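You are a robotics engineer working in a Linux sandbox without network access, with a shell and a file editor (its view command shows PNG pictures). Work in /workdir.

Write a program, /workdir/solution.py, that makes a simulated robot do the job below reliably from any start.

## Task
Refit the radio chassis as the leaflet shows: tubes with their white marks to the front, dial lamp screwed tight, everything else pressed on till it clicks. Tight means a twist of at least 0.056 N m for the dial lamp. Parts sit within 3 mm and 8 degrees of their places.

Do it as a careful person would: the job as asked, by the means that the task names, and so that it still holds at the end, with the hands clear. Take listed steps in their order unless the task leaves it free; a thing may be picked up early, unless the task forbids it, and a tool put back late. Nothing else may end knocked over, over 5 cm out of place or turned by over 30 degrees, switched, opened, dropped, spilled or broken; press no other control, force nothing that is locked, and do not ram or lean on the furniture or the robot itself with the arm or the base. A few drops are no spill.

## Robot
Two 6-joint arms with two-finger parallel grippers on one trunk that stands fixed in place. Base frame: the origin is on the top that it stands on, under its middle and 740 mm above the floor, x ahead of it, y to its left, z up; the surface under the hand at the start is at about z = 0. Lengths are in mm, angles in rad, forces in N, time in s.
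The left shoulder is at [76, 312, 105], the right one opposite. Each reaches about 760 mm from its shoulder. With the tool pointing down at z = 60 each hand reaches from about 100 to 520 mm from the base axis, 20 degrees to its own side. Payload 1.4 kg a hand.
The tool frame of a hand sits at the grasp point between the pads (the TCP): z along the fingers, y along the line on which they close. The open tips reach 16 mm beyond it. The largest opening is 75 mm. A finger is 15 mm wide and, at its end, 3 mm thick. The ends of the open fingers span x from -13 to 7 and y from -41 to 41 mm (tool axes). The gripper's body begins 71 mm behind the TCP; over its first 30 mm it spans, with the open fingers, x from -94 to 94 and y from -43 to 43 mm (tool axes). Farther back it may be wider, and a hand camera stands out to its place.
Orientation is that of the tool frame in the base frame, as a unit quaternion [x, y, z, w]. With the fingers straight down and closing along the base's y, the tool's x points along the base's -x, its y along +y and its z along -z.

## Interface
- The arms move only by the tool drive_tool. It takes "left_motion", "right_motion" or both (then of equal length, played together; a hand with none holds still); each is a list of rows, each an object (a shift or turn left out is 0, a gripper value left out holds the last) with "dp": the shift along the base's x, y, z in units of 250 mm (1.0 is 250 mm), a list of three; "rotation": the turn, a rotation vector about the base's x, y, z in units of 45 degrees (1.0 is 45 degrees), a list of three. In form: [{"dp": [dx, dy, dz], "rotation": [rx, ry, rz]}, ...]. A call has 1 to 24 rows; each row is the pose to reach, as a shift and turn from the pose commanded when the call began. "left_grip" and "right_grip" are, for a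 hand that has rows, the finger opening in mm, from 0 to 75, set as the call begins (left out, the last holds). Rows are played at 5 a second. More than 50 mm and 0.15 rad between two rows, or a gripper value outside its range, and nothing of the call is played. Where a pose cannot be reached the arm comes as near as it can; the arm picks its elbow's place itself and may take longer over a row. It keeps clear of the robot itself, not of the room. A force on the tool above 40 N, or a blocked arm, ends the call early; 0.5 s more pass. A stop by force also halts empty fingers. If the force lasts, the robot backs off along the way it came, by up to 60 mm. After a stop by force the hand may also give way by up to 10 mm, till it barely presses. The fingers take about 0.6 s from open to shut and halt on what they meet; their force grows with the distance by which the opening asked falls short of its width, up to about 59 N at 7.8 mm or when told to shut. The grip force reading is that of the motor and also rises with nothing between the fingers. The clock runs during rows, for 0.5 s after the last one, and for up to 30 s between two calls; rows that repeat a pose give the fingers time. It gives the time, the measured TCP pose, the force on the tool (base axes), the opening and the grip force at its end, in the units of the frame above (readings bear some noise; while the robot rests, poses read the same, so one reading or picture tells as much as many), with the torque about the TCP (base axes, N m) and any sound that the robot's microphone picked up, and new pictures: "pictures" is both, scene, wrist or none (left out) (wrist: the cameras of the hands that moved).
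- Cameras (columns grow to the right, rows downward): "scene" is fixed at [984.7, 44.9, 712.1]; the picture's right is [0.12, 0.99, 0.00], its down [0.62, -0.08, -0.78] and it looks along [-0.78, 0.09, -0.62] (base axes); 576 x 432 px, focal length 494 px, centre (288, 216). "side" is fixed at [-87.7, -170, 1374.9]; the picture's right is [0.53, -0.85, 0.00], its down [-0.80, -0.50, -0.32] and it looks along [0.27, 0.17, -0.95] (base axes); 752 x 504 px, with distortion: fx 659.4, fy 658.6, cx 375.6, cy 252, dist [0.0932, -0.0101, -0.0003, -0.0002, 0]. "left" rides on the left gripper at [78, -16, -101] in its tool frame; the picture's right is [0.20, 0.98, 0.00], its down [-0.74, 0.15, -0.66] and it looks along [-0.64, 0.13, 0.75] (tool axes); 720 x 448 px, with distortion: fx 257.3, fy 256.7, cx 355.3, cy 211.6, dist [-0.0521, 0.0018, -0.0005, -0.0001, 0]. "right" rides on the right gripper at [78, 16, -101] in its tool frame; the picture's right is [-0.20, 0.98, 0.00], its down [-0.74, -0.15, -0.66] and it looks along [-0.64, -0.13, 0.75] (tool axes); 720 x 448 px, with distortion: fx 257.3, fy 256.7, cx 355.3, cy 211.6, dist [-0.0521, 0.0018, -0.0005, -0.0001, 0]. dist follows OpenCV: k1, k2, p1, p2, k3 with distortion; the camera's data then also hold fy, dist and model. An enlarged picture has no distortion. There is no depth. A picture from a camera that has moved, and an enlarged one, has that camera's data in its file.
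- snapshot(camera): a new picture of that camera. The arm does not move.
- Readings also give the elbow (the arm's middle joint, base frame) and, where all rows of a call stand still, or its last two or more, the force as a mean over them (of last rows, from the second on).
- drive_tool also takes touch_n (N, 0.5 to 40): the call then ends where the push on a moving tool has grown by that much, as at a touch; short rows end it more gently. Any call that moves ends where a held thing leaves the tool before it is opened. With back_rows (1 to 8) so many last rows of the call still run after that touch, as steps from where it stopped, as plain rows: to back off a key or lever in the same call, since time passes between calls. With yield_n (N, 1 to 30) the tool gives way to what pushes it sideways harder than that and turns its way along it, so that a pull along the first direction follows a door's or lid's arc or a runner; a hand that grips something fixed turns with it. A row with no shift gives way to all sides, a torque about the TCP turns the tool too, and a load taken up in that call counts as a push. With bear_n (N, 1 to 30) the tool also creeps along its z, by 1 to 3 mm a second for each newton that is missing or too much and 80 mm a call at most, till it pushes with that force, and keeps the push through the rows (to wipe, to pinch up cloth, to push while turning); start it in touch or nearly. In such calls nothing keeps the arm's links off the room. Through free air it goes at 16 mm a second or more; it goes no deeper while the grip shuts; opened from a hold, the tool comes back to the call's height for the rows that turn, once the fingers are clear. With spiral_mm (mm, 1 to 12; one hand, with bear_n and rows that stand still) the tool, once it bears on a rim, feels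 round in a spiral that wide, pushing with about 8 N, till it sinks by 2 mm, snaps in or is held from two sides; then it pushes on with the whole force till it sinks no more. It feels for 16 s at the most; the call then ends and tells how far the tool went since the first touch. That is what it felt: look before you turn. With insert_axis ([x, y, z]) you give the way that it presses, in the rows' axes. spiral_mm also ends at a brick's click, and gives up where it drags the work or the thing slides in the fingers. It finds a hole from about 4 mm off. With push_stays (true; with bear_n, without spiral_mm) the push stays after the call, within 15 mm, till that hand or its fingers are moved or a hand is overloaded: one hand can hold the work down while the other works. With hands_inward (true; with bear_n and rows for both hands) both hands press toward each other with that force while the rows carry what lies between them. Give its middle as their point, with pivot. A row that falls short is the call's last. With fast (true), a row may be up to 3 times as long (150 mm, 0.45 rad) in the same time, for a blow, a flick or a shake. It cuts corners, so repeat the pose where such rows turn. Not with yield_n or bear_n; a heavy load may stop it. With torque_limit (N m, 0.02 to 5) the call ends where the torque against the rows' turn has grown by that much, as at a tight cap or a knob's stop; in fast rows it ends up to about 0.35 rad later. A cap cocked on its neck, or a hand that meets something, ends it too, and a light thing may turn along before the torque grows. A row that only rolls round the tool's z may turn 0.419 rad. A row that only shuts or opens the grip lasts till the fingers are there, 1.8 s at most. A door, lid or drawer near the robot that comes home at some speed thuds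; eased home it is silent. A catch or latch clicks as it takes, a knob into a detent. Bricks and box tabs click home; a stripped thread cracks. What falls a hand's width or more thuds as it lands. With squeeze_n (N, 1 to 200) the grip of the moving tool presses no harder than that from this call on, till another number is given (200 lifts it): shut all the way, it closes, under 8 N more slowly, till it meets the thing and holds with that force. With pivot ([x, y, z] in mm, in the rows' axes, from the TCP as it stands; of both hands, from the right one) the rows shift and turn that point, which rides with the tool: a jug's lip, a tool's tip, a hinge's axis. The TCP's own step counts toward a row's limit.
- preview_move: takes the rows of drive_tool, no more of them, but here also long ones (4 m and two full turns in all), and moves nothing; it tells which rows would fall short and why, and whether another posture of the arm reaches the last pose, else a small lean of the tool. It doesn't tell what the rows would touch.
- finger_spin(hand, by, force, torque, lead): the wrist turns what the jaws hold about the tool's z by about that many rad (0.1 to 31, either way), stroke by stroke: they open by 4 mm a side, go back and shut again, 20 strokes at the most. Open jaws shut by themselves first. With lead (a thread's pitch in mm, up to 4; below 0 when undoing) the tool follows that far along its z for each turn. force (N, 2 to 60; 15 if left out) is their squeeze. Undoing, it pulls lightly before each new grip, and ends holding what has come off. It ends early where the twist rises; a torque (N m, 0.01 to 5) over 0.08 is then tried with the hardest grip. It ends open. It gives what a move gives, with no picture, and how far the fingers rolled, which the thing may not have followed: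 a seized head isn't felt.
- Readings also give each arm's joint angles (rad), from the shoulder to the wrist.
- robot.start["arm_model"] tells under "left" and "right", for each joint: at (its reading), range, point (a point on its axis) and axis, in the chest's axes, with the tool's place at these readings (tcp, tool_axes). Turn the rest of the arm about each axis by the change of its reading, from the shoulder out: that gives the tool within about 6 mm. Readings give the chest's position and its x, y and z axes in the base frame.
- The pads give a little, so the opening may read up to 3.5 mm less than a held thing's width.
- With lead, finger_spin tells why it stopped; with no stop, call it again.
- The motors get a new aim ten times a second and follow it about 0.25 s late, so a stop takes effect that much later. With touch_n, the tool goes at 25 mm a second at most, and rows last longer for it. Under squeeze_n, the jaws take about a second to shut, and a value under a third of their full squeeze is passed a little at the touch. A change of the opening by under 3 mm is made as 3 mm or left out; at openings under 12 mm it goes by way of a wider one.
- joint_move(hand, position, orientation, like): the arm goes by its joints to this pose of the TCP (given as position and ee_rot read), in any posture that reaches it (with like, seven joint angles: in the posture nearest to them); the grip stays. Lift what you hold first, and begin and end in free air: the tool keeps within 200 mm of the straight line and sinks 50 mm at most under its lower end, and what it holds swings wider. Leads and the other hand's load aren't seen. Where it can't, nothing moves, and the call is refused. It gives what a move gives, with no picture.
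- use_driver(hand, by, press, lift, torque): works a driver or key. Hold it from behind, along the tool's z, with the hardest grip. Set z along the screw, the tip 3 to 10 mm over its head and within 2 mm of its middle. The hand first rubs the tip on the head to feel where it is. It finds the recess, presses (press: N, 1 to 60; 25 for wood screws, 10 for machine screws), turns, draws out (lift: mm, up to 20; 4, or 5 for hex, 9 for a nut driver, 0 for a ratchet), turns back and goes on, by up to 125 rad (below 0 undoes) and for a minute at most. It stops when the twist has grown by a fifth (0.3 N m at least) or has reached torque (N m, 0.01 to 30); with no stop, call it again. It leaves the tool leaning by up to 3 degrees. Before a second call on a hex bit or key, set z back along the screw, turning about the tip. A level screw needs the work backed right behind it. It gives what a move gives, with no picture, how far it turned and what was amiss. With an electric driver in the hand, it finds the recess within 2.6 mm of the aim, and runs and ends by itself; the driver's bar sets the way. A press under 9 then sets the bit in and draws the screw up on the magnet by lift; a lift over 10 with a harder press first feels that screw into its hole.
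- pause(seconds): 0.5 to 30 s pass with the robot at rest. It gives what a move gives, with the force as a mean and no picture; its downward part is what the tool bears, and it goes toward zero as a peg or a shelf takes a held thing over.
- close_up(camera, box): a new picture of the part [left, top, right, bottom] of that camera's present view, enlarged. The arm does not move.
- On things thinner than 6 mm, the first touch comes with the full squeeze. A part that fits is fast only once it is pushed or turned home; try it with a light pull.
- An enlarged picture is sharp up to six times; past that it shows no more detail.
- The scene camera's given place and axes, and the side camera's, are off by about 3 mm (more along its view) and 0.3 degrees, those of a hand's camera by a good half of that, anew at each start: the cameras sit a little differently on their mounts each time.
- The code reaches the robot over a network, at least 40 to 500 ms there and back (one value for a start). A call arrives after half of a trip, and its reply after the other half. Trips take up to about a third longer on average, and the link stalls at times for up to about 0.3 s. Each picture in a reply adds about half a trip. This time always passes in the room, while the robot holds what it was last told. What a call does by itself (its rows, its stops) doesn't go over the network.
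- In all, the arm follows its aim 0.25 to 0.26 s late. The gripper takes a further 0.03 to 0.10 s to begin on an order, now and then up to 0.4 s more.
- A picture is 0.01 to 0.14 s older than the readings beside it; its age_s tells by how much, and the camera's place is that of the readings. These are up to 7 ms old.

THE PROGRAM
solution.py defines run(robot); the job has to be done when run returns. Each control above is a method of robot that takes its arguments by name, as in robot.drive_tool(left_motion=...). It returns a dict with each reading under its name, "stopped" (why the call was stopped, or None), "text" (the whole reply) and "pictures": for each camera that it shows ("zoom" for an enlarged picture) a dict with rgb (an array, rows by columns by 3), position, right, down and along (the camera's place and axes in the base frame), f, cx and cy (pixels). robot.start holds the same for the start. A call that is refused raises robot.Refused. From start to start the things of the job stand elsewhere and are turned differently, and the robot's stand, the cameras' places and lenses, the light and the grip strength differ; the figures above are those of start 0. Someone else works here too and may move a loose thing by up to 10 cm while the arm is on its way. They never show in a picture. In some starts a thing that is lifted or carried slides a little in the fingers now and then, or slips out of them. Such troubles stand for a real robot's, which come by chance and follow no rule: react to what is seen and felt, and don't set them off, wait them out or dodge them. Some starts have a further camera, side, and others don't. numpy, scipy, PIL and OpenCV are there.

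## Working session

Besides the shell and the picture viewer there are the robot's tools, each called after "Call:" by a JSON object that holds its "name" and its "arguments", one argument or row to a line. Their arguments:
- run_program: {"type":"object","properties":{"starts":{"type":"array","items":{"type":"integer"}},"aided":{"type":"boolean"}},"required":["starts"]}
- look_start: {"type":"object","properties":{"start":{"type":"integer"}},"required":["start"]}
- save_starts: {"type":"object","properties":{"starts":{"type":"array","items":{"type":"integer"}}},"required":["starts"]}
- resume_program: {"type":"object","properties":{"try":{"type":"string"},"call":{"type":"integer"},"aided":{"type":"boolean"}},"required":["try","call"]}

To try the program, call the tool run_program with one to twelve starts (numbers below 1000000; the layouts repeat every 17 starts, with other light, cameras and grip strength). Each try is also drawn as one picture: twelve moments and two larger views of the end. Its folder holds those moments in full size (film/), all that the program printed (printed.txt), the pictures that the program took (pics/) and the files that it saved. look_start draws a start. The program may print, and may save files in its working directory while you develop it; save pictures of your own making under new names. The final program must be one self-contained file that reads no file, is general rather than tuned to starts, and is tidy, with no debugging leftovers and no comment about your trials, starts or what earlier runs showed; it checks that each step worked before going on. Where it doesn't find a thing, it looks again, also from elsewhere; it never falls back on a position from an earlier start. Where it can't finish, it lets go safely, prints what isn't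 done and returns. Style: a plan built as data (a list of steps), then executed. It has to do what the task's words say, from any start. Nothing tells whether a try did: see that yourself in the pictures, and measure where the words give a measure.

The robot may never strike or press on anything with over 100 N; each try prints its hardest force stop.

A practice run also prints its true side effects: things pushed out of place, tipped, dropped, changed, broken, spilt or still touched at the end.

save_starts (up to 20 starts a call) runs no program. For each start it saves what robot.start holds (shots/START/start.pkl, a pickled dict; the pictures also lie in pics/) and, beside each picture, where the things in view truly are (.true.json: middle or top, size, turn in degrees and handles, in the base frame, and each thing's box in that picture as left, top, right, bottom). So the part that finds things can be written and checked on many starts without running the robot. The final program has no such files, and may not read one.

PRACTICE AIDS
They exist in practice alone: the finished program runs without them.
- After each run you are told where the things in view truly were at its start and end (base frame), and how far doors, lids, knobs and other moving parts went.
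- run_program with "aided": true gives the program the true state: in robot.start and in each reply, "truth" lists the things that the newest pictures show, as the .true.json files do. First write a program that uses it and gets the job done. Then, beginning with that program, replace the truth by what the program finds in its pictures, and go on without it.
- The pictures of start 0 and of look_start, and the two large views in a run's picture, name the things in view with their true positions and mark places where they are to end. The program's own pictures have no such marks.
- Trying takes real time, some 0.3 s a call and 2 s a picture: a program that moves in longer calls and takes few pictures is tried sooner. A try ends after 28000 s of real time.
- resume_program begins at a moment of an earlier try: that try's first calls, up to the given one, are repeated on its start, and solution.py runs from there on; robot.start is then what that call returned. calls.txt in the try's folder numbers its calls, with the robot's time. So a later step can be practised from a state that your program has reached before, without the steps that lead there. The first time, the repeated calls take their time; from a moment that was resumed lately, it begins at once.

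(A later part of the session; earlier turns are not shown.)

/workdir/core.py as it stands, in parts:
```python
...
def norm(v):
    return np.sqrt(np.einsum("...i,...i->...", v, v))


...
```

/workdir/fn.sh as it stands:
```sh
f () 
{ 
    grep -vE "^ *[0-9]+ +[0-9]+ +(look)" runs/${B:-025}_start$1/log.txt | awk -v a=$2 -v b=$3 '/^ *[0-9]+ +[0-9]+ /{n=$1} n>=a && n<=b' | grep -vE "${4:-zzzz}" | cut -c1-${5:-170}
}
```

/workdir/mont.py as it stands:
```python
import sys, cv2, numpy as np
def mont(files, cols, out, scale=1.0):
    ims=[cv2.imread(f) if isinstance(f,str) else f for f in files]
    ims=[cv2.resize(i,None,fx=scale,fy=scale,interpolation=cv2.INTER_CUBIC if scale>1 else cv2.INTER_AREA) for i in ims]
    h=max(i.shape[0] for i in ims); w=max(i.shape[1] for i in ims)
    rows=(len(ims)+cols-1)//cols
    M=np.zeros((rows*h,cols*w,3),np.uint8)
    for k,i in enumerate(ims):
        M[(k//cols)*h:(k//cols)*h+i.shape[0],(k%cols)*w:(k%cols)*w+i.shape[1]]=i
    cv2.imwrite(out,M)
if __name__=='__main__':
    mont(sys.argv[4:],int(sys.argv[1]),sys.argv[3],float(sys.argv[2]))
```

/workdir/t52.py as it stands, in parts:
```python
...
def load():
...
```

```bash
cd /workdir && cp final_v1.py solution.py; for d in runs/028_*; do echo $d; grep -E "DROP|RESULT|Setback in|found|MISSING|UNEXP|RESCUE" $d/log.txt | awk 'NR>13' | cut -c1-170 | head -30; done
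```

```text
runs/028_start137
  44  116 DROP 25 0 black@[344. 428.  67.] lean 0
  67  148 RESULT black/[25, 0]:True
  82  170 DROP 30 8 small@[423. 360.  81.] lean 0
Setback in 'small [30, 8]': there is no place in reach for the small glass tube.
Setback in 'small [30, 8]': there is no place in reach for the small glass tube.
Setback in 'small [30, 8]': there is no place in reach for the small glass tube.
Setback in 'small [30, 8]': there is no place in reach for the small glass tube.
Setback in 'small [30, 8]': there is no place in reach for the small glass tube.
  93  206 RESULT small/[30, 8]:False
Setback in 'put down what is still held': there is no place in reach for the small glass tube.
Setback in 'put down what is still held': there is no place in reach for the small glass tube.
Setback in 'put down what is still held': there is no place in reach for the small glass tube.
Setback in 'put down what is still held': there is no place in reach for the small glass tube.
Setback in 'put down what is still held': there is no place in reach for the small glass tube.
Setback in 'knob [30, 0]': there is no place in reach for the small glass tube.
Setback in 'knob [30, 0]': there is no place in reach for the small glass tube.
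Setback in 'knob [30, 0]': there is no place in reach for the small glass tube.
Setback in 'knob [30, 0]': there is no place in reach for the small glass tube.
Setback in 'knob [30, 0]': there is no place in reach for the small glass tube.
 103  256 RESULT knob/[30, 0]:False
Setback in 'put down what is still held': there is no place in reach for the small glass tube.
Setback in 'put down what is still held': there is no place in reach for the small glass tube.
Setback in 'put down what is still held': there is no place in reach for the small glass tube.
Setback in 'put down what is still held': there is no place in reach for the small glass tube.
Setback in 'put down what is still held': there is no place in reach for the small glass tube.
runs/028_start138
  40  100 DROP 25 0 lamp@[285. 417.  58.] lean 0
Setback in 'lamp [25, 0]': dropped.
  45  107   MISSING lamp 1 0s
  47  111   MISSING lamp 1 0s
  49  115   found lamp@[285. 418.  33.] lean 0 T[-0.  0.  0.] z33 tilt 0 yaw -2.0 0s
  73  147 RESULT lamp/[25, 0]:True
  94  183 DROP 30 12 black@[351. 500.  69.] lean 1
Setback in 'black [30, 12]': dropped.
  99  190   MISSING black 1 0s
 101  194   found black@[394. 478.  24.] lean 90 T[-6. -0. 14.] z38 tilt 95 yaw -19.0 0s
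 101  194   plan black@[394. 478.  24.] lean 90  RESCUE None cost inf 0.4s
 105  201   plan black@[394. 478.  24.] lean 90  RESCUE None cost inf 0.3s
 137  243 RESULT black/[30, 12]:True
 157  290 DROP 40 0 shield@[ 447. -277.   65.] lean 90
Setback in 'shield [40, 0]': dropped.
 162  298   MISSING shield 1 0s
 164  301   found shield@[ 446. -277.   29.] lean 88 T[ 1.  1. -0.] z29 tilt 89 yaw 243.0 1s
Setback in 'shield [40, 0]': the tube shield is not where it was.
 239  437 RESULT shield/[40, 0]:True
runs/028_start139
  42  100 DROP 25 0 small@[412. 369.  76.] lean 0
Setback in 'small [25, 0]': the small glass tube did not go home.
 187  269 RESULT small/[25, 0]:True
 200  287 DROP 30 10 large@[404. 502.  92.] lean 1
Setback in 'large [30, 10]': dropped.
 205  294   MISSING large 1 0s
 207  299   MISSING large 1 1s
 209  303   MISSING large 1 2s
 209  303   MISSING large 1 2s
 211  312   MISSING large 1 3s
 211  312   MISSING large 1 3s
 214  325   MISSING large 1 6s
 217  338   MISSING large 1 6s
 220  352   MISSING large 1 5s
 222  362   MISSING large 1 5s
 226  382   found large@[404. 196. 105.] lean 4 T[ 68. 300. -76.] z29 tilt 108 yaw -4.0 8s
 231  402   MISSING large 1 4s
 233  411   MISSING large 1 7s
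 235  421   MISSING large 1 6s
 238  436   found large@[403.  14. 110.] lean 22 T[ 68. 482. -81.] z29 tilt 108 yaw -4.0 9s
 244  460   found shield@[ 381. -101.   28.] lean 87 T[ 0. -0.  1.] z29 tilt 90 yaw 88.0 2s
Setback in 'large [30, 10]': the large glass tube is not where it was.
 255  482   MISSING large 1 6s
 257  492   MISSING large 1 5s
 259  501   found large@[ 421. -257.   32.] lean 88 T[ 50. 753.  -3.] z29 tilt 108 yaw -4.0 0s
 259  501   plan large@[ 421. -257.   32.] lean 88  RESCUE right cost 12.1 1.2s
 263  511   found large@[345.  50. 104.] lean 1 T[126. 446. -75.] z29 tilt 108 yaw -4.0 3s
 263  511   found cover@[ 417. -265.   28.] lean 90 T[ 0.  0. -1.] z27 tilt 90 yaw 105.0 1s
 268  527   MISSING large 1 7s
 271  544   MISSING large 1 7s
runs/028_start140
  32   99   MISSING shield 1 2s
  36  114   found shield@[ 344. -271.   30.] lean 88 T[-0. -0. -1.] z29 tilt 89 yaw 74.0 2s
  51  145 DROP 35 10 lamp@[209. 402.  72.] lean 1
Setback in 'lamp [35, 10]': dropped.
  56  152   MISSING lamp 1 0s
  56  152   MISSING lamp 1 0s
  56  152   MISSING lamp 1 0s
  56  152   MISSING lamp 1 0s
  58  156   found lamp@[198. 401.  17.] lean 96 T[12.  1. 29.] z46 tilt 0 yaw 0.0 0s
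  58  156   plan lamp@[198. 401.  17.] lean 96  RESCUE None cost inf 2.7s
  88  200 RESULT lamp/[35, 10]:True
 101  221 DROP 45 25 small@[346. 354. 100.] lean 0
Setback in 'small [45, 25]': stopped in row 9 (left hand): the held thing left the tool; the commanded pose is now the measured one.
 107  230   MISSING small 1 0s
 109  234   found small@[345. 209.  98.] lean 24 T[119. 161. -82.] z16 tilt 93 yaw 84.0 2s
 118  265   found small@[465. 371.  15.] lean 90 T[-0. -0.  1.] z16 tilt 93 yaw 84.0 1s
 118  265   plan small@[465. 371.  15.] lean 90  RESCUE left cost 14.0 1.3s
 122  278   plan small@[465. 371.  15.] lean 90  RESCUE left cost 14.1 1.3s
 145  314 RESULT small/[45, 25]:True
Setback in 'cover [40, 10]': the coil cover is not where it was.
 177  394 DROP 40 10 cover@[ 413. -234.   64.] lean 89
Setback in 'cover [40, 10]': dropped.
 182  402   MISSING cover 1 0s
 184  406   found cover@[ 394. -217.   27.] lean 91 T[-0. -0.  0.] z27 tilt 90 yaw 231.0 1s
 267  566 RESULT cover/[40, 10]:True
runs/028_start141
  43  131 DROP 25 0 large@[440. 412.  88.] lean 1
Setback in 'large [25, 0]': stopped in row 5 (left hand): the arm was blocked; the commanded pose is now the measured one.
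 160  322 RESULT large/[25, 0]:True
 173  347 DROP 45 25 black@[364. 396.  87.] lean 0
Setback in 'black [45, 25]': dropped.
 178  355   MISSING black 1 0s
 180  358   MISSING black 1 1s
 183  370   MISSING black 1 1s
 186  382   MISSING black 1 1s
 189  395   MISSING black 1 2s
 191  401   MISSING black 1 2s
 193  407   MISSING black 1 4s
 197  425   MISSING black 1 7s
 202  450   MISSING black 1 7s
 204  462   MISSING black 1 7s
 206  475   MISSING black 1 8s
 206  475   MISSING black 1 7s
 237  554 RESULT black/[45, 25]:True
 256  597 DROP 20 0 knob@[ 234. -171.   41.] lean 0
Setback in 'knob [20, 0]': dropped.
 261  606   MISSING knob 1 0s
 263  609   found knob@[ 234. -170.   19.] lean 0 T[ 1. -0. -0.] z19 tilt 0 yaw -36.0 0s
 288  655 RESULT knob/[20, 0]:True
runs/028_start142
  41  111 DROP 12 0 black@[340. 451.  56.] lean 0
  67  144 RESULT black/[12, 0]:True
  82  164 DROP 30 15 small@[432. 323.  83.] lean 1
Setback in 'small [30, 15]': the small glass tube did not go home.
 228  348 RESULT small/[30, 15]:True
 242  385 DROP 20 0 shield@[237. -47.  50.] lean 90
Setback in 'shield [20, 0]': dropped.
 247  392   MISSING shield 1 0s
 251  403   found shield@[250. -45.  29.] lean 85 T[-5. -0. -1.] z28 tilt 90 yaw 98.0 1s
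 251  403   plan shield@[250. -45.  29.] lean 85  RESCUE right cost 16.2 0.9s
 255  413   plan shield@[250. -45.  29.] lean 85  RESCUE right cost 16.2 0.9s
 277  451   plan shield@[250. -45.  29.] lean 85  RESCUE right cost 16.2 0.9s
 283  467   plan shield@[250. -45.  29.] lean 85  RESCUE right cost 16.2 0.9s
 317  515 RESULT shield/[20, 0]:True
runs/028_start143
  43  108 DROP 30 25 lamp@[257. 331.  65.] lean 1
Setback in 'lamp [30, 25]': dropped.
  48  115   MISSING lamp 1 0s
  52  124   found lamp@[109. 281.   8.] lean 86 T[-1. -2. -0.] z8 tilt 85 yaw 256.0 0s
  52  124   plan lamp@[109. 281.   8.] lean 86  RESCUE None cost inf 2.7s
  56  133   plan lamp@[109. 281.   8.] lean 82 insp RESCUE None cost inf 2.6s
Setback in 'lamp [30, 25]': no hand can get at the dial lamp.
  59  140   plan lamp@[109. 281.   8.] lean 82  RESCUE None cost inf 2.5s
  64  153   plan lamp@[109. 280.   9.] lean 81 insp RESCUE None cost inf 2.3s
Setback in 'lamp [30, 25]': no hand can get at the dial lamp.
  67  160   plan lamp@[109. 280.   9.] lean 81  RESCUE None cost inf 2.0s
  72  170   plan lamp@[109. 280.   9.] lean 81 insp RESCUE None cost inf 2.4s
Setback in 'lamp [30, 25]': no hand can get at the dial lamp.
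  75  177   plan lamp@[109. 280.   9.] lean 81  RESCUE None cost inf 2.5s
  79  183   plan lamp@[109. 281.   8.] lean 79 insp RESCUE None cost inf 2.5s
Setback in 'lamp [30, 25]': no hand can get at the dial lamp.
  82  189 RESULT lamp/[30, 25]:False
 101  216 DROP 45 25 large@[453. 400. 109.] lean 0
Setback in 'large [45, 25]': dropped.
 106  223   MISSING large 1 0s
 108  227   MISSING large 1 1s
 111  237   MISSING large 1 2s
 113  242   MISSING large 1 3s
 115  247   MISSING large 1 3s
 117  253   MISSING large 1 4s
 119  260   MISSING large 1 3s
 123  275   MISSING large 1 3s
 126  288   found large@[352. -72. 115.] lean 6 T[149. 460. -92.] z23 tilt 95 yaw -8.0 6s
 132  312   MISSING large 1 5s
 137  332   MISSING large 1 9s
runs/028_start146
  29   74   plan lamp@[303. 435.  17.] lean 82  RESCUE left cost 14.4 2.6s
  35  113   plan lamp@[303. 435.  16.] lean 83 insp RESCUE left cost 15.6 2.2s
  44  132 DROP 30 0 lamp@[304. 437.  46.] lean 83
Setback in 'lamp [30, 0]': dropped.
  49  140   MISSING lamp 1 0s
  51  144   found lamp@[305. 427.  17.] lean 86 T[-0.  0.  0.] z17 tilt 84 yaw -67.0 0s
  51  144   plan lamp@[305. 427.  17.] lean 86  RESCUE left cost 15.8 2.6s
  55  155   plan lamp@[304. 428.  17.] lean 82 insp RESCUE left cost 15.8 2.7s
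 105  239 RESULT lamp/[30, 0]:True
 122  266 DROP 30 6 black@[348. 441.  73.] lean 0
 175  350 RESULT black/[30, 6]:True
 187  371 DROP 12 0 small@[421. 386.  63.] lean 0
 223  422 RESULT small/[12, 0]:True
```

```bash
cd /workdir && cat t44.py; grep -h "SLID" runs/02[1-8]*/log.txt | cut -c1-150 | head -40; for d in runs/02[1-8]*; do [ -f $d/log.pkl ] && grep -B8 "left the tool" $d/log.txt | grep -E "TAKE|DELIVER|grip|left the tool" | grep -v Setback | cut -c1-100 | sed "s|^|$d |"; done | head -50
```

```text
from dev4 import *
import sys
run=sys.argv[1]
L=pickle.load(open('runs/%s/log.pkl'%run,'rb'))
last={}
prev=None
for e in L:
    T=e['state'].get('truth')
    if not T: continue
    if prev is not None:
        for t in T:
            c=[p for p in prev if p['name']==t['name']]
            if not c: continue
            d=min(norm(np.subtract(p['centre'],t['centre'])) for p in c)
            if d>float(sys.argv[2]) and (len(sys.argv)<4 or sys.argv[3] in t['name']): print(e['n'],e['state'].get('clock'),e['control'],[k for k in e['args'] if 'motion' in k],t['name'],t['centre'],t['tilt'],'d %.0f'%d,'L',e['state'].get('left_position'),'R',e['state'].get('right_position'))
    prev=[p for p in (prev or []) if not any(p['name']==t['name'] and norm(np.subtract(p['centre'],t['centre']))<3 for t in T)][-40:]+T
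 739 1216       SLID [ 4.1  0.2 -5.7] [ 0.1  1.5 -0. ] T[-1.  0.  2.] z125 tilt 1 yaw 123.0
 230  514       SLID [ 0.4 -0.1  7.7] [-0.2 -0.   0. ] T[-0. -0. -7.] z128 tilt 1 yaw 0.0
 622 1324       SLID [ 4.5 -1.9 -3.3] [ 0.4  0.9 -0.1] T[-4.  3.  2.] z125 tilt 1 yaw -90.0
 635 1165       SLID [-0.9 -0.1 21.5] [  0.  -12.7  -0.2] T[ -1.   0. -12.] z72 tilt 78 yaw 248.0
 649 1176       SLID [-0.9  0.3 -1.8] [ 0.4 -4.8 -0.5] T[-7.  1.  2.] z125 tilt 7 yaw -73.0
  50  125       SLID [ 3.5  0.7 22.4] [-0.5 -3.4  0.1] T[ -1.   1. -24.] z112 tilt 3 yaw -3.0
  88  180       SLID [-48.6  -0.2   4.3] [  0.1 -58.3   0. ] T[  2.   2. -26.] z133 tilt 3 yaw 5.0
 119  222       SLID [ 2.5  0.8 12. ] [-0.1 -0.3  0. ] T[  0.  -0. -11.] z125 tilt 1 yaw -11.0
  48  109       SLID [ 2.5  0.4 21.6] [-0.5 -5.6  0.1] T[ -1.   0. -23.] z134 tilt 2 yaw -4.0
  49  142       SLID [24.6 -0.8 16.1] [ 0.4 11.  -0.2] T[ -5.   4. -25.] z161 tilt 14 yaw -8.0
  73  180       SLID [ 15.6  -0.5 -19.2] [ 0.3 19.6 -0.3] T[-4.  3.  4.] z132 tilt 22 yaw -8.0
  90  206       SLID [  7.8  -0.3 -13.1] [ 0.2 11.9 -0.4] T[-4.  4.  1.] z130 tilt 13 yaw -5.0
 121  256       SLID [  3.1  -0.2 -12.9] [ 0.1 10.4 -0.2] T[-6.  4.  4.] z94 tilt 9 yaw -4.0
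  47  120       SLID [ 1.9 -0.1 13.1] [ 0.1 -0.5 -0. ] T[  1.   0. -13.] z120 tilt 1 yaw -4.0
 182  288       SLID [ 2.8 -0.2 20. ] [-0.2 -5.4  0. ] T[  1.   0. -21.] z97 tilt 2 yaw -3.0
 128  277       SLID [-0.6  0.6 22.1] [-0.1 -6.8  0. ] T[ -1.   2. -17.] z119 tilt 2 yaw -5.0
 193  382       SLID [7.  0.4 8.8] [-0.   3.7 -0. ] T[ -1.   1. -13.] z147 tilt 2 yaw -5.0
runs/021_start47  400  896     grip 0 -> 34.3
runs/021_start47  402  899 DELIVER real 1677 cpu 62
runs/021_start47  403  905    [drive_tool] stopped in row 22 (right hand): the held thing left the tool; the commande
runs/022_start51  182  418     grip 0 -> 15.8
runs/022_start51  186  431     grip 37 -> 36.6
runs/022_start51  192  444     grip 0 -> 15.5
runs/022_start51  194  452    [drive_tool] stopped in row 16 (left hand): the held thing left the tool; the commanded
runs/022_start62  208  467     grip 0 -> 15.6
runs/022_start62  212  480     grip 37 -> 36.6
runs/022_start62  218  493     grip 0 -> 15.6
runs/022_start62  220  499    [drive_tool] stopped in row 8 (left hand): the held thing left the tool; the commanded 
runs/022_start62  328  770     grip 0 -> 15.6
runs/022_start62  330  778    [drive_tool] stopped in row 14 (left hand): the held thing left the tool; the commanded
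runs/022_start65  478  889     grip 0 -> 34.3
runs/022_start65  480  891    [drive_tool] stopped in row 6 (right hand): the held thing left the tool; the commanded
runs/022_start79  418  792     grip 0 -> 34.3
runs/022_start79  420  795 DELIVER real 1497 cpu 80
runs/022_start79  422  803    [drive_tool] stopped in row 9 (right hand): the held thing left the tool; the commanded
runs/022_start79  423  804    [joint_move] stopped (right hand): the held thing left the tool; the commanded pose is 
runs/026_start135  318  568     grip 0 -> 34.6 200
runs/026_start135  320  570    [drive_tool] stopped in row 6 (right hand): the held thing left the tool; the commanded
runs/028_start140   98  217     grip 0 -> 27.4 200
runs/028_start140  102  223     grip 33 -> 33.1 
runs/028_start140  103  224     grip 0 -> 21.6 
runs/028_start140  103  224 DELIVER real 376 cpu 52
runs/028_start140  104  227    [drive_tool] stopped in row 9 (left hand): the held thing left the tool; the commanded 
```

```bash
cd /workdir && cat > t94.py <<'E'
"things that jumped while no hand was near"
import pickle,sys,glob,numpy as np
for run in sorted(sum((glob.glob('runs/%s_*'%b) for b in sys.argv[1:]),[])):
    try: L=pickle.load(open(run+'/log.pkl','rb'))
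    except Exception: continue
    known=[]  # name, centre, touched
    for e in L:
        s=e['state']; H=[np.array(s[k]) for k in('left_position','right_position') if k in s]
        for k in known:
            if any(np.linalg.norm(h-k[1])<75 for h in H): k[2]=e['n']
        T=s.get('truth')
        if not T: continue
        new=[]
        for t in T:
            if any(w in t['name'] for w in('leaflet',)): continue
            c=np.array(t['centre']); same=[k for k in known if k[0]==t['name']]
            m=[k for k in same if np.linalg.norm(k[1]-c)<12]
            if m: m[0][1]=c; continue
            near=any(np.linalg.norm(h-c)<75 for h in H)
            cnt={'cream knob':3,'dial lamp':1,'large glass tube':1,'radio chassis':1,'brown felt board':1}.get(t['name'],2)
            if len(same)<cnt: known.append([t['name'],c,-99]); continue
            gone=[k for k in same if not any(u['name']==k[0] and np.linalg.norm(np.array(u['centre'])-k[1])<12 for u in T)] or same
            k=max(gone,key=lambda k:(e['n']-k[2]<6,-np.linalg.norm(k[1]-c)))
            if e['n']-k[2]>=6 and not near: print(run[5:],e['n'],s['clock'],t['name'],k[1],'->',c,'d %.0f'%np.linalg.norm(k[1]-c))
            k[1]=c
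            if near: k[2]=e['n']
E
python3 t94.py 021 022 026 028 | cut -c1-140
```

```text
021_start47 449 1003.4 copper coil cover [ 270. -203.   27.] -> [ 286. -255.   27.] d 54
022_start54 38 95.5 silver tube shield [346. -98.  29.] -> [365. -99.  29.] d 19
022_start54 38 95.5 copper coil cover [ 398. -268.   27.] -> [ 416. -264.   27.] d 18
022_start54 40 97.6 silver tube shield [370. -99.  29.] -> [382. -99.  29.] d 12
022_start65 481 891.8 silver tube shield [ 302. -138.   29.] -> [ 285. -129.   29.] d 19
022_start65 482 892.5 silver tube shield [ 285. -129.   29.] -> [ 265. -119.   29.] d 22
026_start126 45 142.4 copper coil cover [ 203. -396.   24.] -> [ 257. -462.   18.] d 85
026_start128 359 625.5 copper coil cover [ 417. -294.   27.] -> [ 416. -205.   27.] d 89
028_start139 40 98.0 silver tube shield [346. -98.  29.] -> [363. -99.  29.] d 17
028_start139 40 98.0 copper coil cover [ 398. -268.   27.] -> [ 415. -264.   27.] d 17
028_start139 42 99.7 silver tube shield [366. -99.  29.] -> [382. -99.  29.] d 16
028_start143 40 105.2 copper coil cover [ 203. -396.   24.] -> [ 260. -475.   18.] d 98
028_start143 42 106.9 copper coil cover [ 264. -480.   18.] -> [ 349. -587. -685.] d 716
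028_start143 43 108.4 copper coil cover [ 349. -587. -685.] -> [ 341. -600. -722.] d 40
```

```bash
cd /workdir && export B=026; . ./fn.sh; f 126 28 75; f 126 318 345 | head -40; ls -d runs/*_start{7,24,41,58,75,92,109,126,143,1010,1027} 2>/dev/null; python3 -c "print([ (s,s%17) for s in (1003,1005,1006,1007,1009,1010,1011,1013,1014,1015,1019)])"
```

```text
  28   68 recal [0.2 0.1 0. ] [0. 0. 0.] chassis in board [12.5  0.3  0. ] [0.  0.  0.1]
  28   68   found cover@[ 349. -212.   28.] lean 90 T[-1. -1. -1.] z27 tilt 90 yaw 203.0 2s
  28   68   found cover@[ 204. -402.   25.] lean 94 T[ 3.  2. -1.] z24 tilt 79 yaw -48.0 2s
  28   68   found shield@[ 390. -382.   30.] lean 91 T[-1. -1. -2.] z28 tilt 89 yaw 92.0 5s
  28   68   found shield@[ 456. -303.   29.] lean 91 T[-0.  0. -0.] z29 tilt 91 yaw 140.0 5s
  28   68   found large@[428. 399.  67.] lean 0 T[-1. -1.  0.] z67 tilt 0 yaw -1.0 0s
  28   68   found small@[426. 334.  54.] lean 0 T[ 0. -1. -1.] z53 tilt 0 yaw 19.0 0s
  28   68   found small@[425. 269.  54.] lean 0 T[ 0. -1. -1.] z53 tilt 0 yaw -16.0 0s
  28   68   found black@[352. 401.  44.] lean 0 T[ 0. -0. -0.] z44 tilt 0 yaw -26.0 0s
  28   68   found black@[351. 336.  44.] lean 0 T[-0.  0.  0.] z44 tilt 0 yaw 9.0 0s
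  28   68   found knob@[ 202. -266.   17.] lean 26 T[-0. -0. -1.] z16 tilt 29 yaw 79.0 3s
  28   68   found knob@[ 264. -333.   19.] lean 0 T[ 0. -0. -0.] z19 tilt 0 yaw -1.0 3s
  28   68   MISSING knob 1 3s
  28   68   found lamp@[279. 313.  32.] lean 0 T[-3. -1.  1.] z33 tilt 0 yaw -1.0 0s
  31   94   MISSING knob 1 2s
  34  105   MISSING knob 1 3s
  37  115   MISSING knob 1 3s
  40  125   MISSING knob 1 2s
  42  132   found knob@[ 352. -311.   19.] lean 0 T[ 0.  0. -0.] z19 tilt 0 yaw 191.0 3s
  46  142   again False [0.64, 0.0, 0.58, 0.0, 0.0, 0.64] cover@[ 203. -402.   24.] lean 93 turned 2 T[ 58. -64.  -6.] z18 tilt 90 yaw 141.0
  46  142   MISSING cover 1 1s
  48  147   found cover@[ 258. -464.   18.] lean 84 T[ 3. -2. -0.] z18 tilt 90 yaw 141.0 2s
  48  147   plan lamp@[279. 313.  32.] lean 0  left  h25 pitch   10 -> SEAT [348. 116.  55.] lean 0 cost 0.6  q [  7.  -8.  40. -38.  -4. -37.] | [-32.  16.   4. -27.   7
  53  160   again True [0.81, 0.0, 0.0, 0.0, 0.0, 0.0] lamp@[276. 312.  33.] lean 0 turned 0 T[ 0. -0.  0.] z33 tilt 0 yaw -1.0
  53  160   plan lamp@[276. 312.  33.] lean 0 insp left  h25 pitch   10 -> SEAT [348. 116.  55.] lean 0 cost 0.6  q [  7.  -8.  39. -37.  -4. -37.] | [-32.  16.   4. -26.
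  53  160 TAKE real 322 cpu 59
  56  163       fit lamp q0.66 n38 [0.1 0.2 0. ] [-0.  0. -0.] T[ 0. -0.  0.] z33 tilt 0 yaw -1.0
  58  166       fit lamp q0.69 n44 [ 0.3 -0.1  0. ] [0. 0. 0.] T[ 0. -0.  0.] z33 tilt 0 yaw -1.0
  59  167     grip 0 -> 15.2 200
  60  167       fit lamp q0.65 n13 [-0.1  0.2  0. ] [ 0.  0. -0.] T[ 0. -1.  0.] z33 tilt 0 yaw -1.0
  61  170 DELIVER real 338 cpu 60
  63  174       fit lamp q0.60 n17 [0.  0.1 0.5] [0.1 0.1 0. ] T[-1.  0.  0.] z117 tilt 1 yaw 255.0
  66  177       fit lamp q0.53 n35 [0.1 0.2 0.2] [0.1 0.  0. ] T[-0. -0. -1.] z93 tilt 0 yaw 254.0
  66  177     hover 67.25 [ 1.  -0.1 18.1] [ 0.1  0.  -0.1] miss 0.6 T[-0. -0. -1.] z93 tilt 0 yaw 254.0
  68  180     press 2 [ 0.4 -1.   4.7] [ 0.2  0.3 -0.1] F [ 3.3 -1.4  7. ] w 15.2 T[-1.  1. -0.] z80 tilt 0 yaw 254.0
  70  182       fit lamp q0.51 n28 [ 0.1  0.1 -0. ] [-0. -0.  0.] T[-1.  0.  0.] z80 tilt 0 yaw 253.0
  71  184     grip 37 -> 37.2 
  73  186       fit lamp q0.83 n38 [ 0.4 -0.2  4.4] [0. 0. 0.] T[-1. -0. -0.] z80 tilt 0 yaw 253.0
 318  592       fit small q0.60 n96 [ 0.4 -0.2 -0.7] [-0.1 -0.4  0. ] T[ 0. -0.  0.] z91 tilt 1 yaw -2.0
 319  593     grip 49 -> 49.0 
 321  595       fit small q0.58 n81 [-0.2  0.   0.1] [0. 0. 0.] T[-1. -0.  0.] z91 tilt 0 yaw -2.0
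 321  595   plan large@[428. 399.  67.] lean 0  left  h70 pitch   20 -> SEAT [417. 102.  49.] lean 0 cost 0.2  q [ 18.  20.   0. -32.  17.  46.] | [-27.  22. -10. -30.   
 325  602   again True [0.68, 0.63, 0.0, 0.0, 0.0] large@[427. 399.  67.] lean 0 turned 0 T[ 0. -1.  0.] z67 tilt 0 yaw -1.0
 325  602   mark -0.9 sure 1.66 T[ 0. -1.  0.] z67 tilt 0 yaw -1.0
 325  602   plan large@[427. 399.  67.] lean 0 insp left  h70 pitch   20 -> SEAT [417. 102.  49.] lean 0 cost 0.2  q [ 18.  20.   0. -32.  17.  46.] | [-27.  22. -11. -29
 325  602 TAKE real 1261 cpu 79
 328  606       fit large q0.63 n90 [-0.  0.  0.] [-0.  0.  0.] T[ 0. -1.  0.] z67 tilt 0 yaw -1.0
 330  609       fit large q0.64 n104 [-0.1  0.1 -0. ] [-0. -0. -0.] T[ 0. -1.  0.] z67 tilt 0 yaw -1.0
 331  611     grip 0 -> 42.1 200
 332  611       fit large q0.58 n75 [0.4 0.6 0. ] [-0.2  0.  -0. ] T[ 1. -1.  0.] z67 tilt 1 yaw -1.0
 333  613 DELIVER real 1285 cpu 79
 335  617       fit large q0.64 n76 [-0.3  0.1  0.3] [ 0.1  0.  -0. ] T[ 0. -1. -0.] z169 tilt 1 yaw -1.0
 338  620       fit large q0.58 n152 [-0.1 -0.1  0. ] [-0.3 -0.1  0. ] T[ 0. -1. -0.] z118 tilt 1 yaw -1.0
 339  622     hover 60.5 [-0.1 -0.6 14.4] [-0.   0.5 -0.4] miss 0.6 T[ 0. -0. -0.] z118 tilt 1 yaw -1.0
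 341  625     press 6 [1.3 1.7 7.7] [ 0.2  0.4 -0.2] F [ 1.6 -1.   7.7] w 42.2 T[-1. -2. -1.] z111 tilt 1 yaw -1.0
 342  627     press 12 [0.9 1.1 6.5] [ 0.1  0.1 -0.3] F [ 1.3 -0.6 12.6] w 42.2 T[-0. -1. -1.] z109 tilt 1 yaw -1.0
 343  628    [drive_tool] heard: snap
 343  628     press 18 [ 1.1 -0.9  2.3] [ 0.2 -0.3 -0.5] F [ 0.7 -1.  18. ] w 42.2 T[ 0.  1. -1.] z105 tilt 1 yaw -1.0
 345  630       fit large q0.59 n152 [ 0.8 -0.5 -1.2] [-0.7 -0.5 -0. ] T[ 1. -0.  1.] z105 tilt 1 yaw -1.0
runs/012_start7
runs/016_start7
runs/017_start24
runs/017_start7
runs/018_start41
runs/022_start58
runs/026_start126
runs/027_start1010
runs/028_start143
[(1003, 0), (1005, 2), (1006, 3), (1007, 4), (1009, 6), (1010, 7), (1011, 8), (1013, 10), (1014, 11), (1015, 12), (1019, 16)]
```

```bash
cd /workdir && cat > t95.py <<'E'
import pickle,sys,numpy as np
run,name,a,b=sys.argv[1],sys.argv[2],int(sys.argv[3]),int(sys.argv[4])
for e in pickle.load(open('runs/%s/log.pkl'%run,'rb')):
    s=e['state']
    if a<=e['n']<=b: print(e['n'],s.get('clock'),e['control'],'L',s.get('left_position'),'R',s.get('right_position'),s.get('left_grip_width'),s.get('right_grip_width'),[(t['centre'],t['tilt'],t['yaw']) for t in s.get('truth') or [] if name in t['name']])
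E
python3 t95.py 026_start126 cover 38 50; python3 t95.py 028_start143 cover 34 43;  python3 t95.py 028_start139 shield 32 46; python3 t95.py 026_start128 cover 355 361; ls runs/027_start1010
```

```text
38 124.4 drive_tool L [183.8, 472.9, 260.3] R [490.0, -235.7, 200.1] 75.0 75.0 [([345.0, -209.0, 27.0], 90, 113.0), ([203.0, -396.0, 24.0], 79, -138.0)]
39 125.3 drive_tool L [183.8, 472.9, 260.2] R [490.9, -235.5, 200.8] 75.0 75.0 [([345.0, -209.0, 27.0], 90, 113.0), ([203.0, -396.0, 24.0], 79, -138.0)]
40 None snapshot L None R None None None [([345.0, -209.0, 27.0], 90, 113.0), ([203.0, -396.0, 24.0], 79, -138.0)]
41 132.0 drive_tool L [183.5, 472.8, 259.9] R [437.0, -587.1, 203.5] 75.0 75.0 [([345.0, -209.0, 27.0], 90, 113.0), ([203.0, -396.0, 24.0], 79, -138.0)]
42 None snapshot L None R None None None [([345.0, -209.0, 27.0], 90, 113.0), ([203.0, -396.0, 24.0], 79, -138.0)]
43 139.1 drive_tool L [183.2, 472.8, 259.4] R [209.0, -381.3, 118.1] 75.0 75.0 [([345.0, -209.0, 27.0], 90, 113.0), ([203.0, -396.0, 24.0], 79, -138.0)]
44 None snapshot L None R None None None [([345.0, -209.0, 27.0], 90, 113.0), ([203.0, -396.0, 24.0], 79, -138.0)]
45 142.4 drive_tool L [183.1, 472.7, 259.3] R [156.9, -430.6, 99.8] 75.0 75.0 [([345.0, -209.0, 27.0], 90, 113.0), ([257.0, -462.0, 18.0], 90, 51.0)]
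46 None snapshot L None R None None None [([345.0, -209.0, 27.0], 90, 113.0), ([257.0, -462.0, 18.0], 90, 51.0)]
47 146.9 drive_tool L [183.0, 472.6, 259.1] R [212.5, -418.6, 211.4] 75.0 75.0 [([345.0, -209.0, 27.0], 90, 113.0), ([257.0, -462.0, 18.0], 90, 51.0)]
48 None snapshot L None R None None None [([345.0, -209.0, 27.0], 90, 113.0), ([257.0, -462.0, 18.0], 90, 51.0)]
49 153.4 drive_tool L [182.8, 472.5, 258.9] R [184.3, -475.0, 259.0] 75.0 75.0 [([345.0, -209.0, 27.0], 90, 113.0), ([257.0, -462.0, 18.0], 90, 51.0)]
50 157.0 drive_tool L [258.9, 379.9, 98.1] R [184.5, -475.5, 259.3] 75.0 75.0 [([345.0, -209.0, 27.0], 90, 113.0), ([257.0, -462.0, 18.0], 90, 51.0)]
34 None snapshot L None R None None None [([345.0, -209.0, 27.0], 90, 113.0), ([203.0, -396.0, 24.0], 79, -138.0)]
35 100.9 drive_tool L [272.7, 311.9, 86.9] R [183.8, -472.7, 262.0] 37.1 74.9 [([345.0, -209.0, 27.0], 90, 113.0), ([203.0, -396.0, 24.0], 79, -138.0)]
36 101.6 joint_move L [272.7, 312.1, 86.8] R [183.8, -472.7, 261.9] 37.1 74.9 [([345.0, -209.0, 27.0], 90, 113.0), ([203.0, -396.0, 24.0], 79, -138.0)]
37 None snapshot L None R None None None [([345.0, -209.0, 27.0], 90, 113.0), ([203.0, -396.0, 24.0], 79, -138.0)]
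38 103.9 drive_tool L [271.3, 311.7, 47.0] R [183.7, -472.7, 261.8] 37.1 74.9 [([345.0, -209.0, 27.0], 90, 113.0), ([203.0, -396.0, 24.0], 79, -138.0)]
39 None snapshot L None R None None None [([345.0, -209.0, 27.0], 90, 113.0), ([203.0, -396.0, 24.0], 79, -138.0)]
40 105.2 drive_tool L [271.6, 311.6, 46.5] R [183.7, -472.6, 261.7] 15.4 74.9 [([345.0, -209.0, 27.0], 90, 113.0), ([260.0, -475.0, 18.0], 90, 126.0)]
41 None snapshot L None R None None None [([345.0, -209.0, 27.0], 90, 113.0), ([264.0, -480.0, 18.0], 90, 126.0)]
42 106.9 drive_tool L [271.8, 311.3, 77.6] R [183.6, -472.6, 261.6] 15.4 74.9 [([345.0, -209.0, 27.0], 90, 113.0), ([349.0, -587.0, -685.0], 72, 4.0)]
43 108.4 drive_tool L [250.6, 323.2, 78.7] R [183.6, -472.6, 261.5] 15.4 74.9 [([345.0, -209.0, 27.0], 90, 113.0), ([341.0, -600.0, -722.0], 90, 5.0)]
32 None snapshot L None R None None None [([346.0, -98.0, 29.0], 90, -1.0), ([598.0, -127.0, 20.0], 90, -177.0)]
33 91.9 drive_tool L [416.4, 366.5, 117.8] R [184.0, -473.9, 262.0] 49.0 75.0 [([346.0, -98.0, 29.0], 90, -1.0), ([598.0, -127.0, 20.0], 90, -177.0)]
34 92.7 joint_move L [416.7, 366.0, 117.5] R [184.3, -474.0, 262.0] 49.0 75.0 [([346.0, -98.0, 29.0], 90, -1.0), ([598.0, -127.0, 20.0], 90, -177.0)]
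35 None snapshot L None R None None None [([346.0, -98.0, 29.0], 90, -1.0), ([598.0, -127.0, 20.0], 90, -177.0)]
36 95.2 drive_tool L [416.7, 366.9, 65.1] R [184.1, -474.0, 261.9] 49.0 75.0 [([346.0, -98.0, 29.0], 90, -1.0), ([598.0, -127.0, 20.0], 90, -177.0)]
37 None snapshot L None R None None None [([346.0, -98.0, 29.0], 90, -1.0), ([598.0, -127.0, 20.0], 90, -177.0)]
38 96.6 drive_tool L [414.8, 368.0, 62.4] R [184.1, -474.0, 261.8] 49.0 75.0 [([346.0, -98.0, 29.0], 90, -1.0), ([598.0, -127.0, 20.0], 90, -177.0)]
39 None snapshot L None R None None None [([346.0, -98.0, 29.0], 90, -1.0), ([598.0, -127.0, 20.0], 90, -177.0)]
40 98.0 drive_tool L [415.0, 368.0, 62.5] R [184.0, -473.9, 261.7] 27.2 75.0 [([363.0, -99.0, 29.0], 90, -2.0), ([598.0, -127.0, 20.0], 90, -177.0)]
41 None snapshot L None R None None None [([366.0, -99.0, 29.0], 90, -2.0), ([598.0, -127.0, 20.0], 90, -177.0)]
42 99.7 drive_tool L [414.2, 367.2, 85.2] R [183.9, -473.9, 261.6] 27.2 75.0 [([382.0, -99.0, 29.0], 90, -2.0), ([598.0, -127.0, 20.0], 90, -177.0)]
43 101.5 drive_tool L [414.9, 367.4, 86.8] R [183.8, -473.9, 261.5] 33.2 75.0 [([382.0, -99.0, 29.0], 90, -2.0), ([598.0, -127.0, 20.0], 90, -177.0)]
44 102.9 drive_tool L [415.1, 366.9, 87.0] R [183.4, -474.0, 261.2] 27.0 75.0 [([382.0, -99.0, 29.0], 90, -2.0), ([598.0, -127.0, 20.0], 90, -177.0)]
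45 106.4 drive_tool L [412.2, 146.4, 154.0] R [183.2, -473.9, 261.0] 27.0 75.0 [([382.0, -99.0, 29.0], 90, -2.0), ([598.0, -127.0, 20.0], 90, -177.0)]
46 None snapshot L None R None None None [([382.0, -99.0, 29.0], 90, -2.0), ([598.0, -127.0, 20.0], 90, -177.0)]
355 None snapshot L None R None None None [([403.0, -146.0, 27.0], 90, 92.0), ([417.0, -294.0, 27.0], 90, 110.0)]
356 618.6 drive_tool L [184.3, 472.2, 262.5] R [179.8, -472.5, 268.3] 66.1 75.0 [([403.0, -146.0, 27.0], 90, 92.0), ([417.0, -294.0, 27.0], 90, 110.0)]
357 622.4 drive_tool L [184.1, 472.2, 262.2] R [415.0, -315.1, 118.0] 66.1 75.0 [([403.0, -146.0, 27.0], 90, 92.0), ([417.0, -294.0, 27.0], 90, 110.0)]
358 None snapshot L None R None None None [([403.0, -146.0, 27.0], 90, 92.0), ([417.0, -294.0, 27.0], 90, 110.0)]
359 625.5 drive_tool L [183.9, 472.2, 262.0] R [364.7, -342.3, 84.4] 66.1 75.0 [([402.0, -145.0, 27.0], 90, 90.0), ([416.0, -205.0, 27.0], 90, -12.0)]
360 None snapshot L None R None None None [([402.0, -145.0, 27.0], 90, 90.0), ([416.0, -206.0, 27.0], 90, -11.0)]
361 632.2 drive_tool L [183.4, 472.3, 261.6] R [413.6, -206.0, 159.0] 66.1 75.0 [([402.0, -145.0, 27.0], 90, 90.0), ([416.0, -206.0, 27.0], 90, -11.0)]
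calls.txt
film
film.png
pics
printed.txt
solution.py
```

```bash
cd /workdir && python3 t94.py 013 014 015 016 017 018 019 020 023 024 025 | cut -c1-140; for r in "021_start47 399 406" "022_start79 417 425" "022_start65 477 484" "026_start135 317 324"; do set -- $r; echo $1; python3 t95.py $1 cover $2 $3 | cut -c1-12,40-220; done
```

```text
016_start2 982 1668.3 small glass tube [355.  14.  91.] -> [363.  14. 101.] d 13
016_start2 982 1668.3 black metal tube [346. 279.  82.] -> [353. 279.  93.] d 13
016_start2 982 1668.3 silver tube shield [355.  14.  94.] -> [364.  14. 103.] d 13
016_start2 983 1673.8 small glass tube [363.  14. 101.] -> [354.  14.  91.] d 13
016_start2 983 1673.8 black metal tube [353. 279.  93.] -> [344. 280.  82.] d 14
016_start2 983 1673.8 silver tube shield [364.  14. 103.] -> [355.  14.  94.] d 13
016_start7 43 109.7 copper coil cover [ 203. -396.   24.] -> [ 263. -476.   18.] d 100
021_start47
399 None snane [([270.0, -203.0, 27.0], 90, -155.0), ([440.0, -367.0, 27.0], 89, -2.0)]
400 896.3 dr61.6] R [445.7, -344.8, 33.5] 60.1 34.3 [([270.0, -203.0, 27.0], 90, -155.0), ([442.0, -367.0, 27.0], 90, 0.0)]
401 None snane [([270.0, -203.0, 27.0], 90, -155.0), ([442.0, -367.0, 27.0], 90, 0.0)]
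402 899.3 dr61.5] R [444.5, -345.6, 72.1] 60.1 34.3 [([270.0, -203.0, 27.0], 90, -155.0), ([441.0, -368.0, 65.0], 90, 1.0)]
403 904.7 dr61.1] R [415.6, -288.4, 104.9] 60.1 0.0 [([270.0, -203.0, 27.0], 90, -155.0), ([401.0, -299.0, 40.0], 0, -88.0)]
404 905.9 jo61.1] R [415.9, -287.4, 105.8] 60.1 0.0 [([270.0, -203.0, 27.0], 90, -155.0), ([401.0, -299.0, 40.0], 0, -88.0)]
405 907.1 jo61.1] R [416.2, -287.4, 105.8] 60.1 0.0 [([270.0, -203.0, 27.0], 90, -155.0), ([401.0, -299.0, 40.0], 0, -88.0)]
406 908.6 dr61.1] R [416.1, -287.5, 105.9] 60.1 13.9 [([270.0, -203.0, 27.0], 90, -155.0), ([401.0, -299.0, 40.0], 0, -88.0)]
022_start79
417 None snane [([428.0, -263.0, 27.0], 90, 102.0), ([158.0, 20.0, 18.0], 90, -24.0)]
418 792.5 dr62.0] R [153.9, -6.7, 20.2] 74.9 34.3 [([428.0, -263.0, 27.0], 90, 102.0), ([158.0, 20.0, 18.0], 90, -24.0)]
419 None snane [([428.0, -263.0, 27.0], 90, 102.0), ([158.0, 20.0, 18.0], 90, -24.0)]
420 794.6 dr61.9] R [155.6, -8.5, 60.4] 74.9 34.3 [([428.0, -263.0, 27.0], 90, 102.0), ([158.0, 19.0, 57.0], 90, -24.0)]
421 800.3 dr61.3] R [184.6, -156.4, 133.8] 74.9 33.9 [([428.0, -263.0, 27.0], 90, 102.0), ([188.0, -154.0, 106.0], 20, -73.0)]
422 803.2 dr61.2] R [179.1, -161.4, 98.8] 74.9 0.0 [([428.0, -263.0, 27.0], 90, 102.0), ([167.0, -161.0, 31.0], 1, -87.0)]
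423 804.0 jo61.2] R [178.9, -161.4, 98.6] 74.9 0.0 [([428.0, -263.0, 27.0], 90, 102.0), ([167.0, -161.0, 31.0], 0, -87.0)]
424 804.9 jo61.2] R [178.8, -161.3, 98.6] 74.9 0.0 [([428.0, -263.0, 27.0], 90, 102.0), ([167.0, -161.0, 31.0], 0, -87.0)]
425 806.2 dr61.2] R [178.7, -161.2, 98.7] 74.9 14.0 [([428.0, -263.0, 27.0], 90, 102.0), ([167.0, -161.0, 31.0], 0, -87.0)]
022_start65
477 None snane [([374.0, -161.0, 27.0], 90, 22.0), ([410.0, 136.0, 80.0], 0, -59.0)]
478 888.8 dr60.4] R [377.9, -169.4, 28.3] 55.1 34.3 [([375.0, -161.0, 27.0], 90, 21.0), ([410.0, 136.0, 80.0], 0, -59.0)]
479 None snane [([375.0, -161.0, 27.0], 90, 21.0), ([410.0, 136.0, 80.0], 0, -59.0)]
480 891.0 dr60.3] R [377.6, -170.7, 69.5] 55.1 0.0 [([365.0, -138.0, 27.0], 90, 32.0), ([410.0, 136.0, 80.0], 0, -59.0)]
481 891.8 jo60.3] R [377.9, -171.1, 69.1] 55.1 0.0 [([364.0, -138.0, 27.0], 90, 32.0), ([410.0, 136.0, 80.0], 0, -59.0)]
482 892.5 jo60.3] R [377.9, -171.2, 69.1] 55.1 0.0 [([364.0, -138.0, 27.0], 90, 32.0), ([410.0, 136.0, 80.0], 0, -59.0)]
483 893.7 dr60.3] R [377.9, -171.1, 68.9] 55.1 13.9 [([364.0, -138.0, 27.0], 90, 32.0), ([410.0, 136.0, 80.0], 0, -59.0)]
484 895.5 dr60.3] R [378.0, -171.5, 108.5] 55.1 13.9 [([364.0, -138.0, 27.0], 90, 32.0), ([410.0, 136.0, 80.0], 0, -59.0)]
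026_start135
317 None snane [([344.0, -210.0, 27.0], 90, -26.0), ([260.0, -199.0, 27.0], 90, 84.0)]
318 568.0 dr60.7] R [245.7, -192.5, 32.4] 60.3 34.6 [([344.0, -210.0, 27.0], 90, -26.0), ([260.0, -197.0, 28.0], 91, 85.0)]
319 None snane [([344.0, -210.0, 27.0], 90, -26.0), ([260.0, -197.0, 28.0], 91, 85.0)]
320 569.8 dr60.6] R [246.1, -192.6, 77.3] 60.3 0.0 [([344.0, -210.0, 27.0], 90, -26.0), ([270.0, -207.0, 27.0], 90, -99.0)]
321 570.6 jo60.5] R [245.8, -193.4, 76.8] 60.3 0.0 [([344.0, -210.0, 27.0], 90, -26.0), ([270.0, -207.0, 27.0], 90, -99.0)]
322 571.4 jo60.5] R [245.9, -193.4, 76.9] 60.3 0.0 [([344.0, -210.0, 27.0], 90, -26.0), ([270.0, -207.0, 27.0], 90, -99.0)]
323 572.6 dr60.5] R [245.9, -193.4, 76.9] 60.3 14.1 [([344.0, -210.0, 27.0], 90, -26.0), ([270.0, -207.0, 27.0], 90, -99.0)]
324 574.3 dr60.5] R [246.4, -194.0, 115.2] 60.3 14.1 [([344.0, -210.0, 27.0], 90, -26.0), ([270.0, -207.0, 27.0], 90, -99.0)]Traceback (most recent call last):
  File "/workdir/t94.py", line 24, in <module>
    if e['n']-k[2]>=6 and not near: print(run[5:],e['n'],s['clock'],t['name'],k[1],'->',c,'d %.0f'%np.linalg.norm(k[1]-c))
                                                         ~^^^^^^^^^
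KeyError: 'clock'
```

```bash
cd /workdir && cp -r src src_ctx11a && cat ed.py && sed -n 1,200p dev3.py | grep -A12 -E "^def (entries|review|reworld|draw|crop|mont)" | cut -c1-220 | head -70; cat t47.py
```

```text
def edit(name,*pairs):
    p='/workdir/src/'+name; s=open(p).read()
    for a,b in zip(pairs[::2],pairs[1::2]):
        assert s.count(a)==1,(name,a,s.count(a))
        s=s.replace(a,b)
    open(p,'w').write(s)
def redo(name,start,end,new):
    "replace from the text start up to (not including) the text end"
    p='/workdir/src/'+name; s=open(p).read(); assert s.count(start)==1,(start,s.count(start))
    i=s.index(start); j=s.index(end,i+1) if end else len(s)
    open(p,'w').write(s[:i]+new+s[j:])
def entries(run):
    out=[]
    with open(run+'/views.pkl','rb') as f:
        while True:
            try: out.append(pickle.load(f))
            except EOFError: return out
def review(e):
    v=View({**e['pic'],'rgb':cv2.imdecode(e['pic']['rgb'],1)},e['pose']); v.hide([apply(e['tool'],h) for h in hand_hulls(e['opening'])],3); return v
def reworld(e):
    w=mkworld(e['board'],e['chassis'],e['leaflet']); w.parts=[Part(k,p) for k,p in e['parts']]; return w
def survey_world(S):
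    E=entries('runs/012_start%d'%S); w=reworld(E[-1]); lf=[t for e in E for t in e['truth'] if 'leaflet' in t['name']]
    if lf: w.leaflet.pose=flat_pose(lf[0],-96)
    w.parts=[]; return [review(e) for e in E],w
def start_no(): return int(os.getcwd().split('start')[-1])
def draw(view,bodies,others=(),k=1,col=(0,255,0),im=None):
    if im is None: im=cv2.resize(view.rgb[...,::-1],None,fx=k,fy=k,interpolation=cv2.INTER_CUBIC)
    for b in bodies:
        P,T,f=b.shape.edges(origin(inverse(b.pose)@view.pose)); P=apply(b.pose,P[f]); P=P[view.sees(P,[*bodies,*others])]
        for u in view.project(P): cv2.circle(im,tuple(((u+.5)*k*16-8).astype(int)),14,col,-1,cv2.LINE_AA,4)
    return im
def crop(im,view,pt,half,k=1):
    u=(view.project(np.array(pt,float))+.5)*k
    return cv2.warpAffine(im,np.array([[1,0,half-u[0]],[0,1,half-u[1]]],float),(2*half,2*half))
from mont import mont
def aided_job(robot):
    link=DevLink(robot); w=truth_world(layout_truth(start_no()%17)); job=Job(link,w); job.eyes=DevEyes(link,w); return job
SURVEY={'left':[(0,100,49),(0,-20,49),(20,330,30),(-20,300,30),(-190,150,0),(170,200,0)],'right':[(0,-100,49),(0,-150,30),(0,-320,9),(-170,-300,0),(170,-330,0),(-190,-80,0),(170,-60,0)]}
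def survey(job,sides=('left','right')):
    eyes=[]
    for arm in job.arms:
        if arm.side not in sides: continue
        for t in SURVEY[arm.side]:
            t=apply(job.world.board.pose,np.array(t,float)); v=job.view_of(arm,t,290,eyes)
"scores of all candidates, true or false"
from dev4 import *
from dev3 import survey_world
import sys
def data(run):
    if run.startswith('012'): V,w=survey_world(int(run.split('start')[1]))
    else:
        E=entries('runs/'+run); n=next(i for i,e in enumerate(E) if e['parts']); w=reworld(E[n]); w.parts=[]; V=[review(e) for e in E[:n]]
    return V,w
if __name__=='__main__':
  for run in sys.argv[1:]:
    V,w=data(run); T=layout_truth(int(run.split('start')[1])%17); ch=next(t for t in T if 'chassis' in t['name'])
    off=np.r_[np.array(ch['centre'][:2])-origin(w.chassis.pose)[:2],0]; s=Search(w,V); out=[]
    old=Search.around
    def around(self,kind,cells):
        sc,p=old(self,kind,cells); rec(sc,p,'t'); return sc,p
    def rec(sc,p,tag):
        if not sc: return
        t=min((t for t in T if p.kind in t['name']),key=lambda t:norm(np.array(t['centre'])-off-p.middle)); d=norm(np.array(t['centre'])-off-p.middle)
        l=lean(p.pose)/DEG; bad=d>7 or min(abs(l-t['tilt']),abs(180-l-t['tilt']) if t['tilt']>45 else 999)>20
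        out.append('%s%s %.2f%s'%(p.kind[:3],'R'*(tag=='r'),sc,'!(d%.0f l%.0f/%d)'%(d,l,t['tilt']) if bad else ''))
    Search.around=around; oldr=Search.in_racks
    def racks(self,k):
        r=oldr(self,k); [rec(*x,'r') for x in r]; return r
    Search.in_racks=racks
    miss={k:s.find(k) for k in KINDS}
    Search.around=old; Search.in_racks=oldr
    print(run[-7:],' '.join(out),'MISS',{k:v for k,v in miss.items() if v},flush=True)
```

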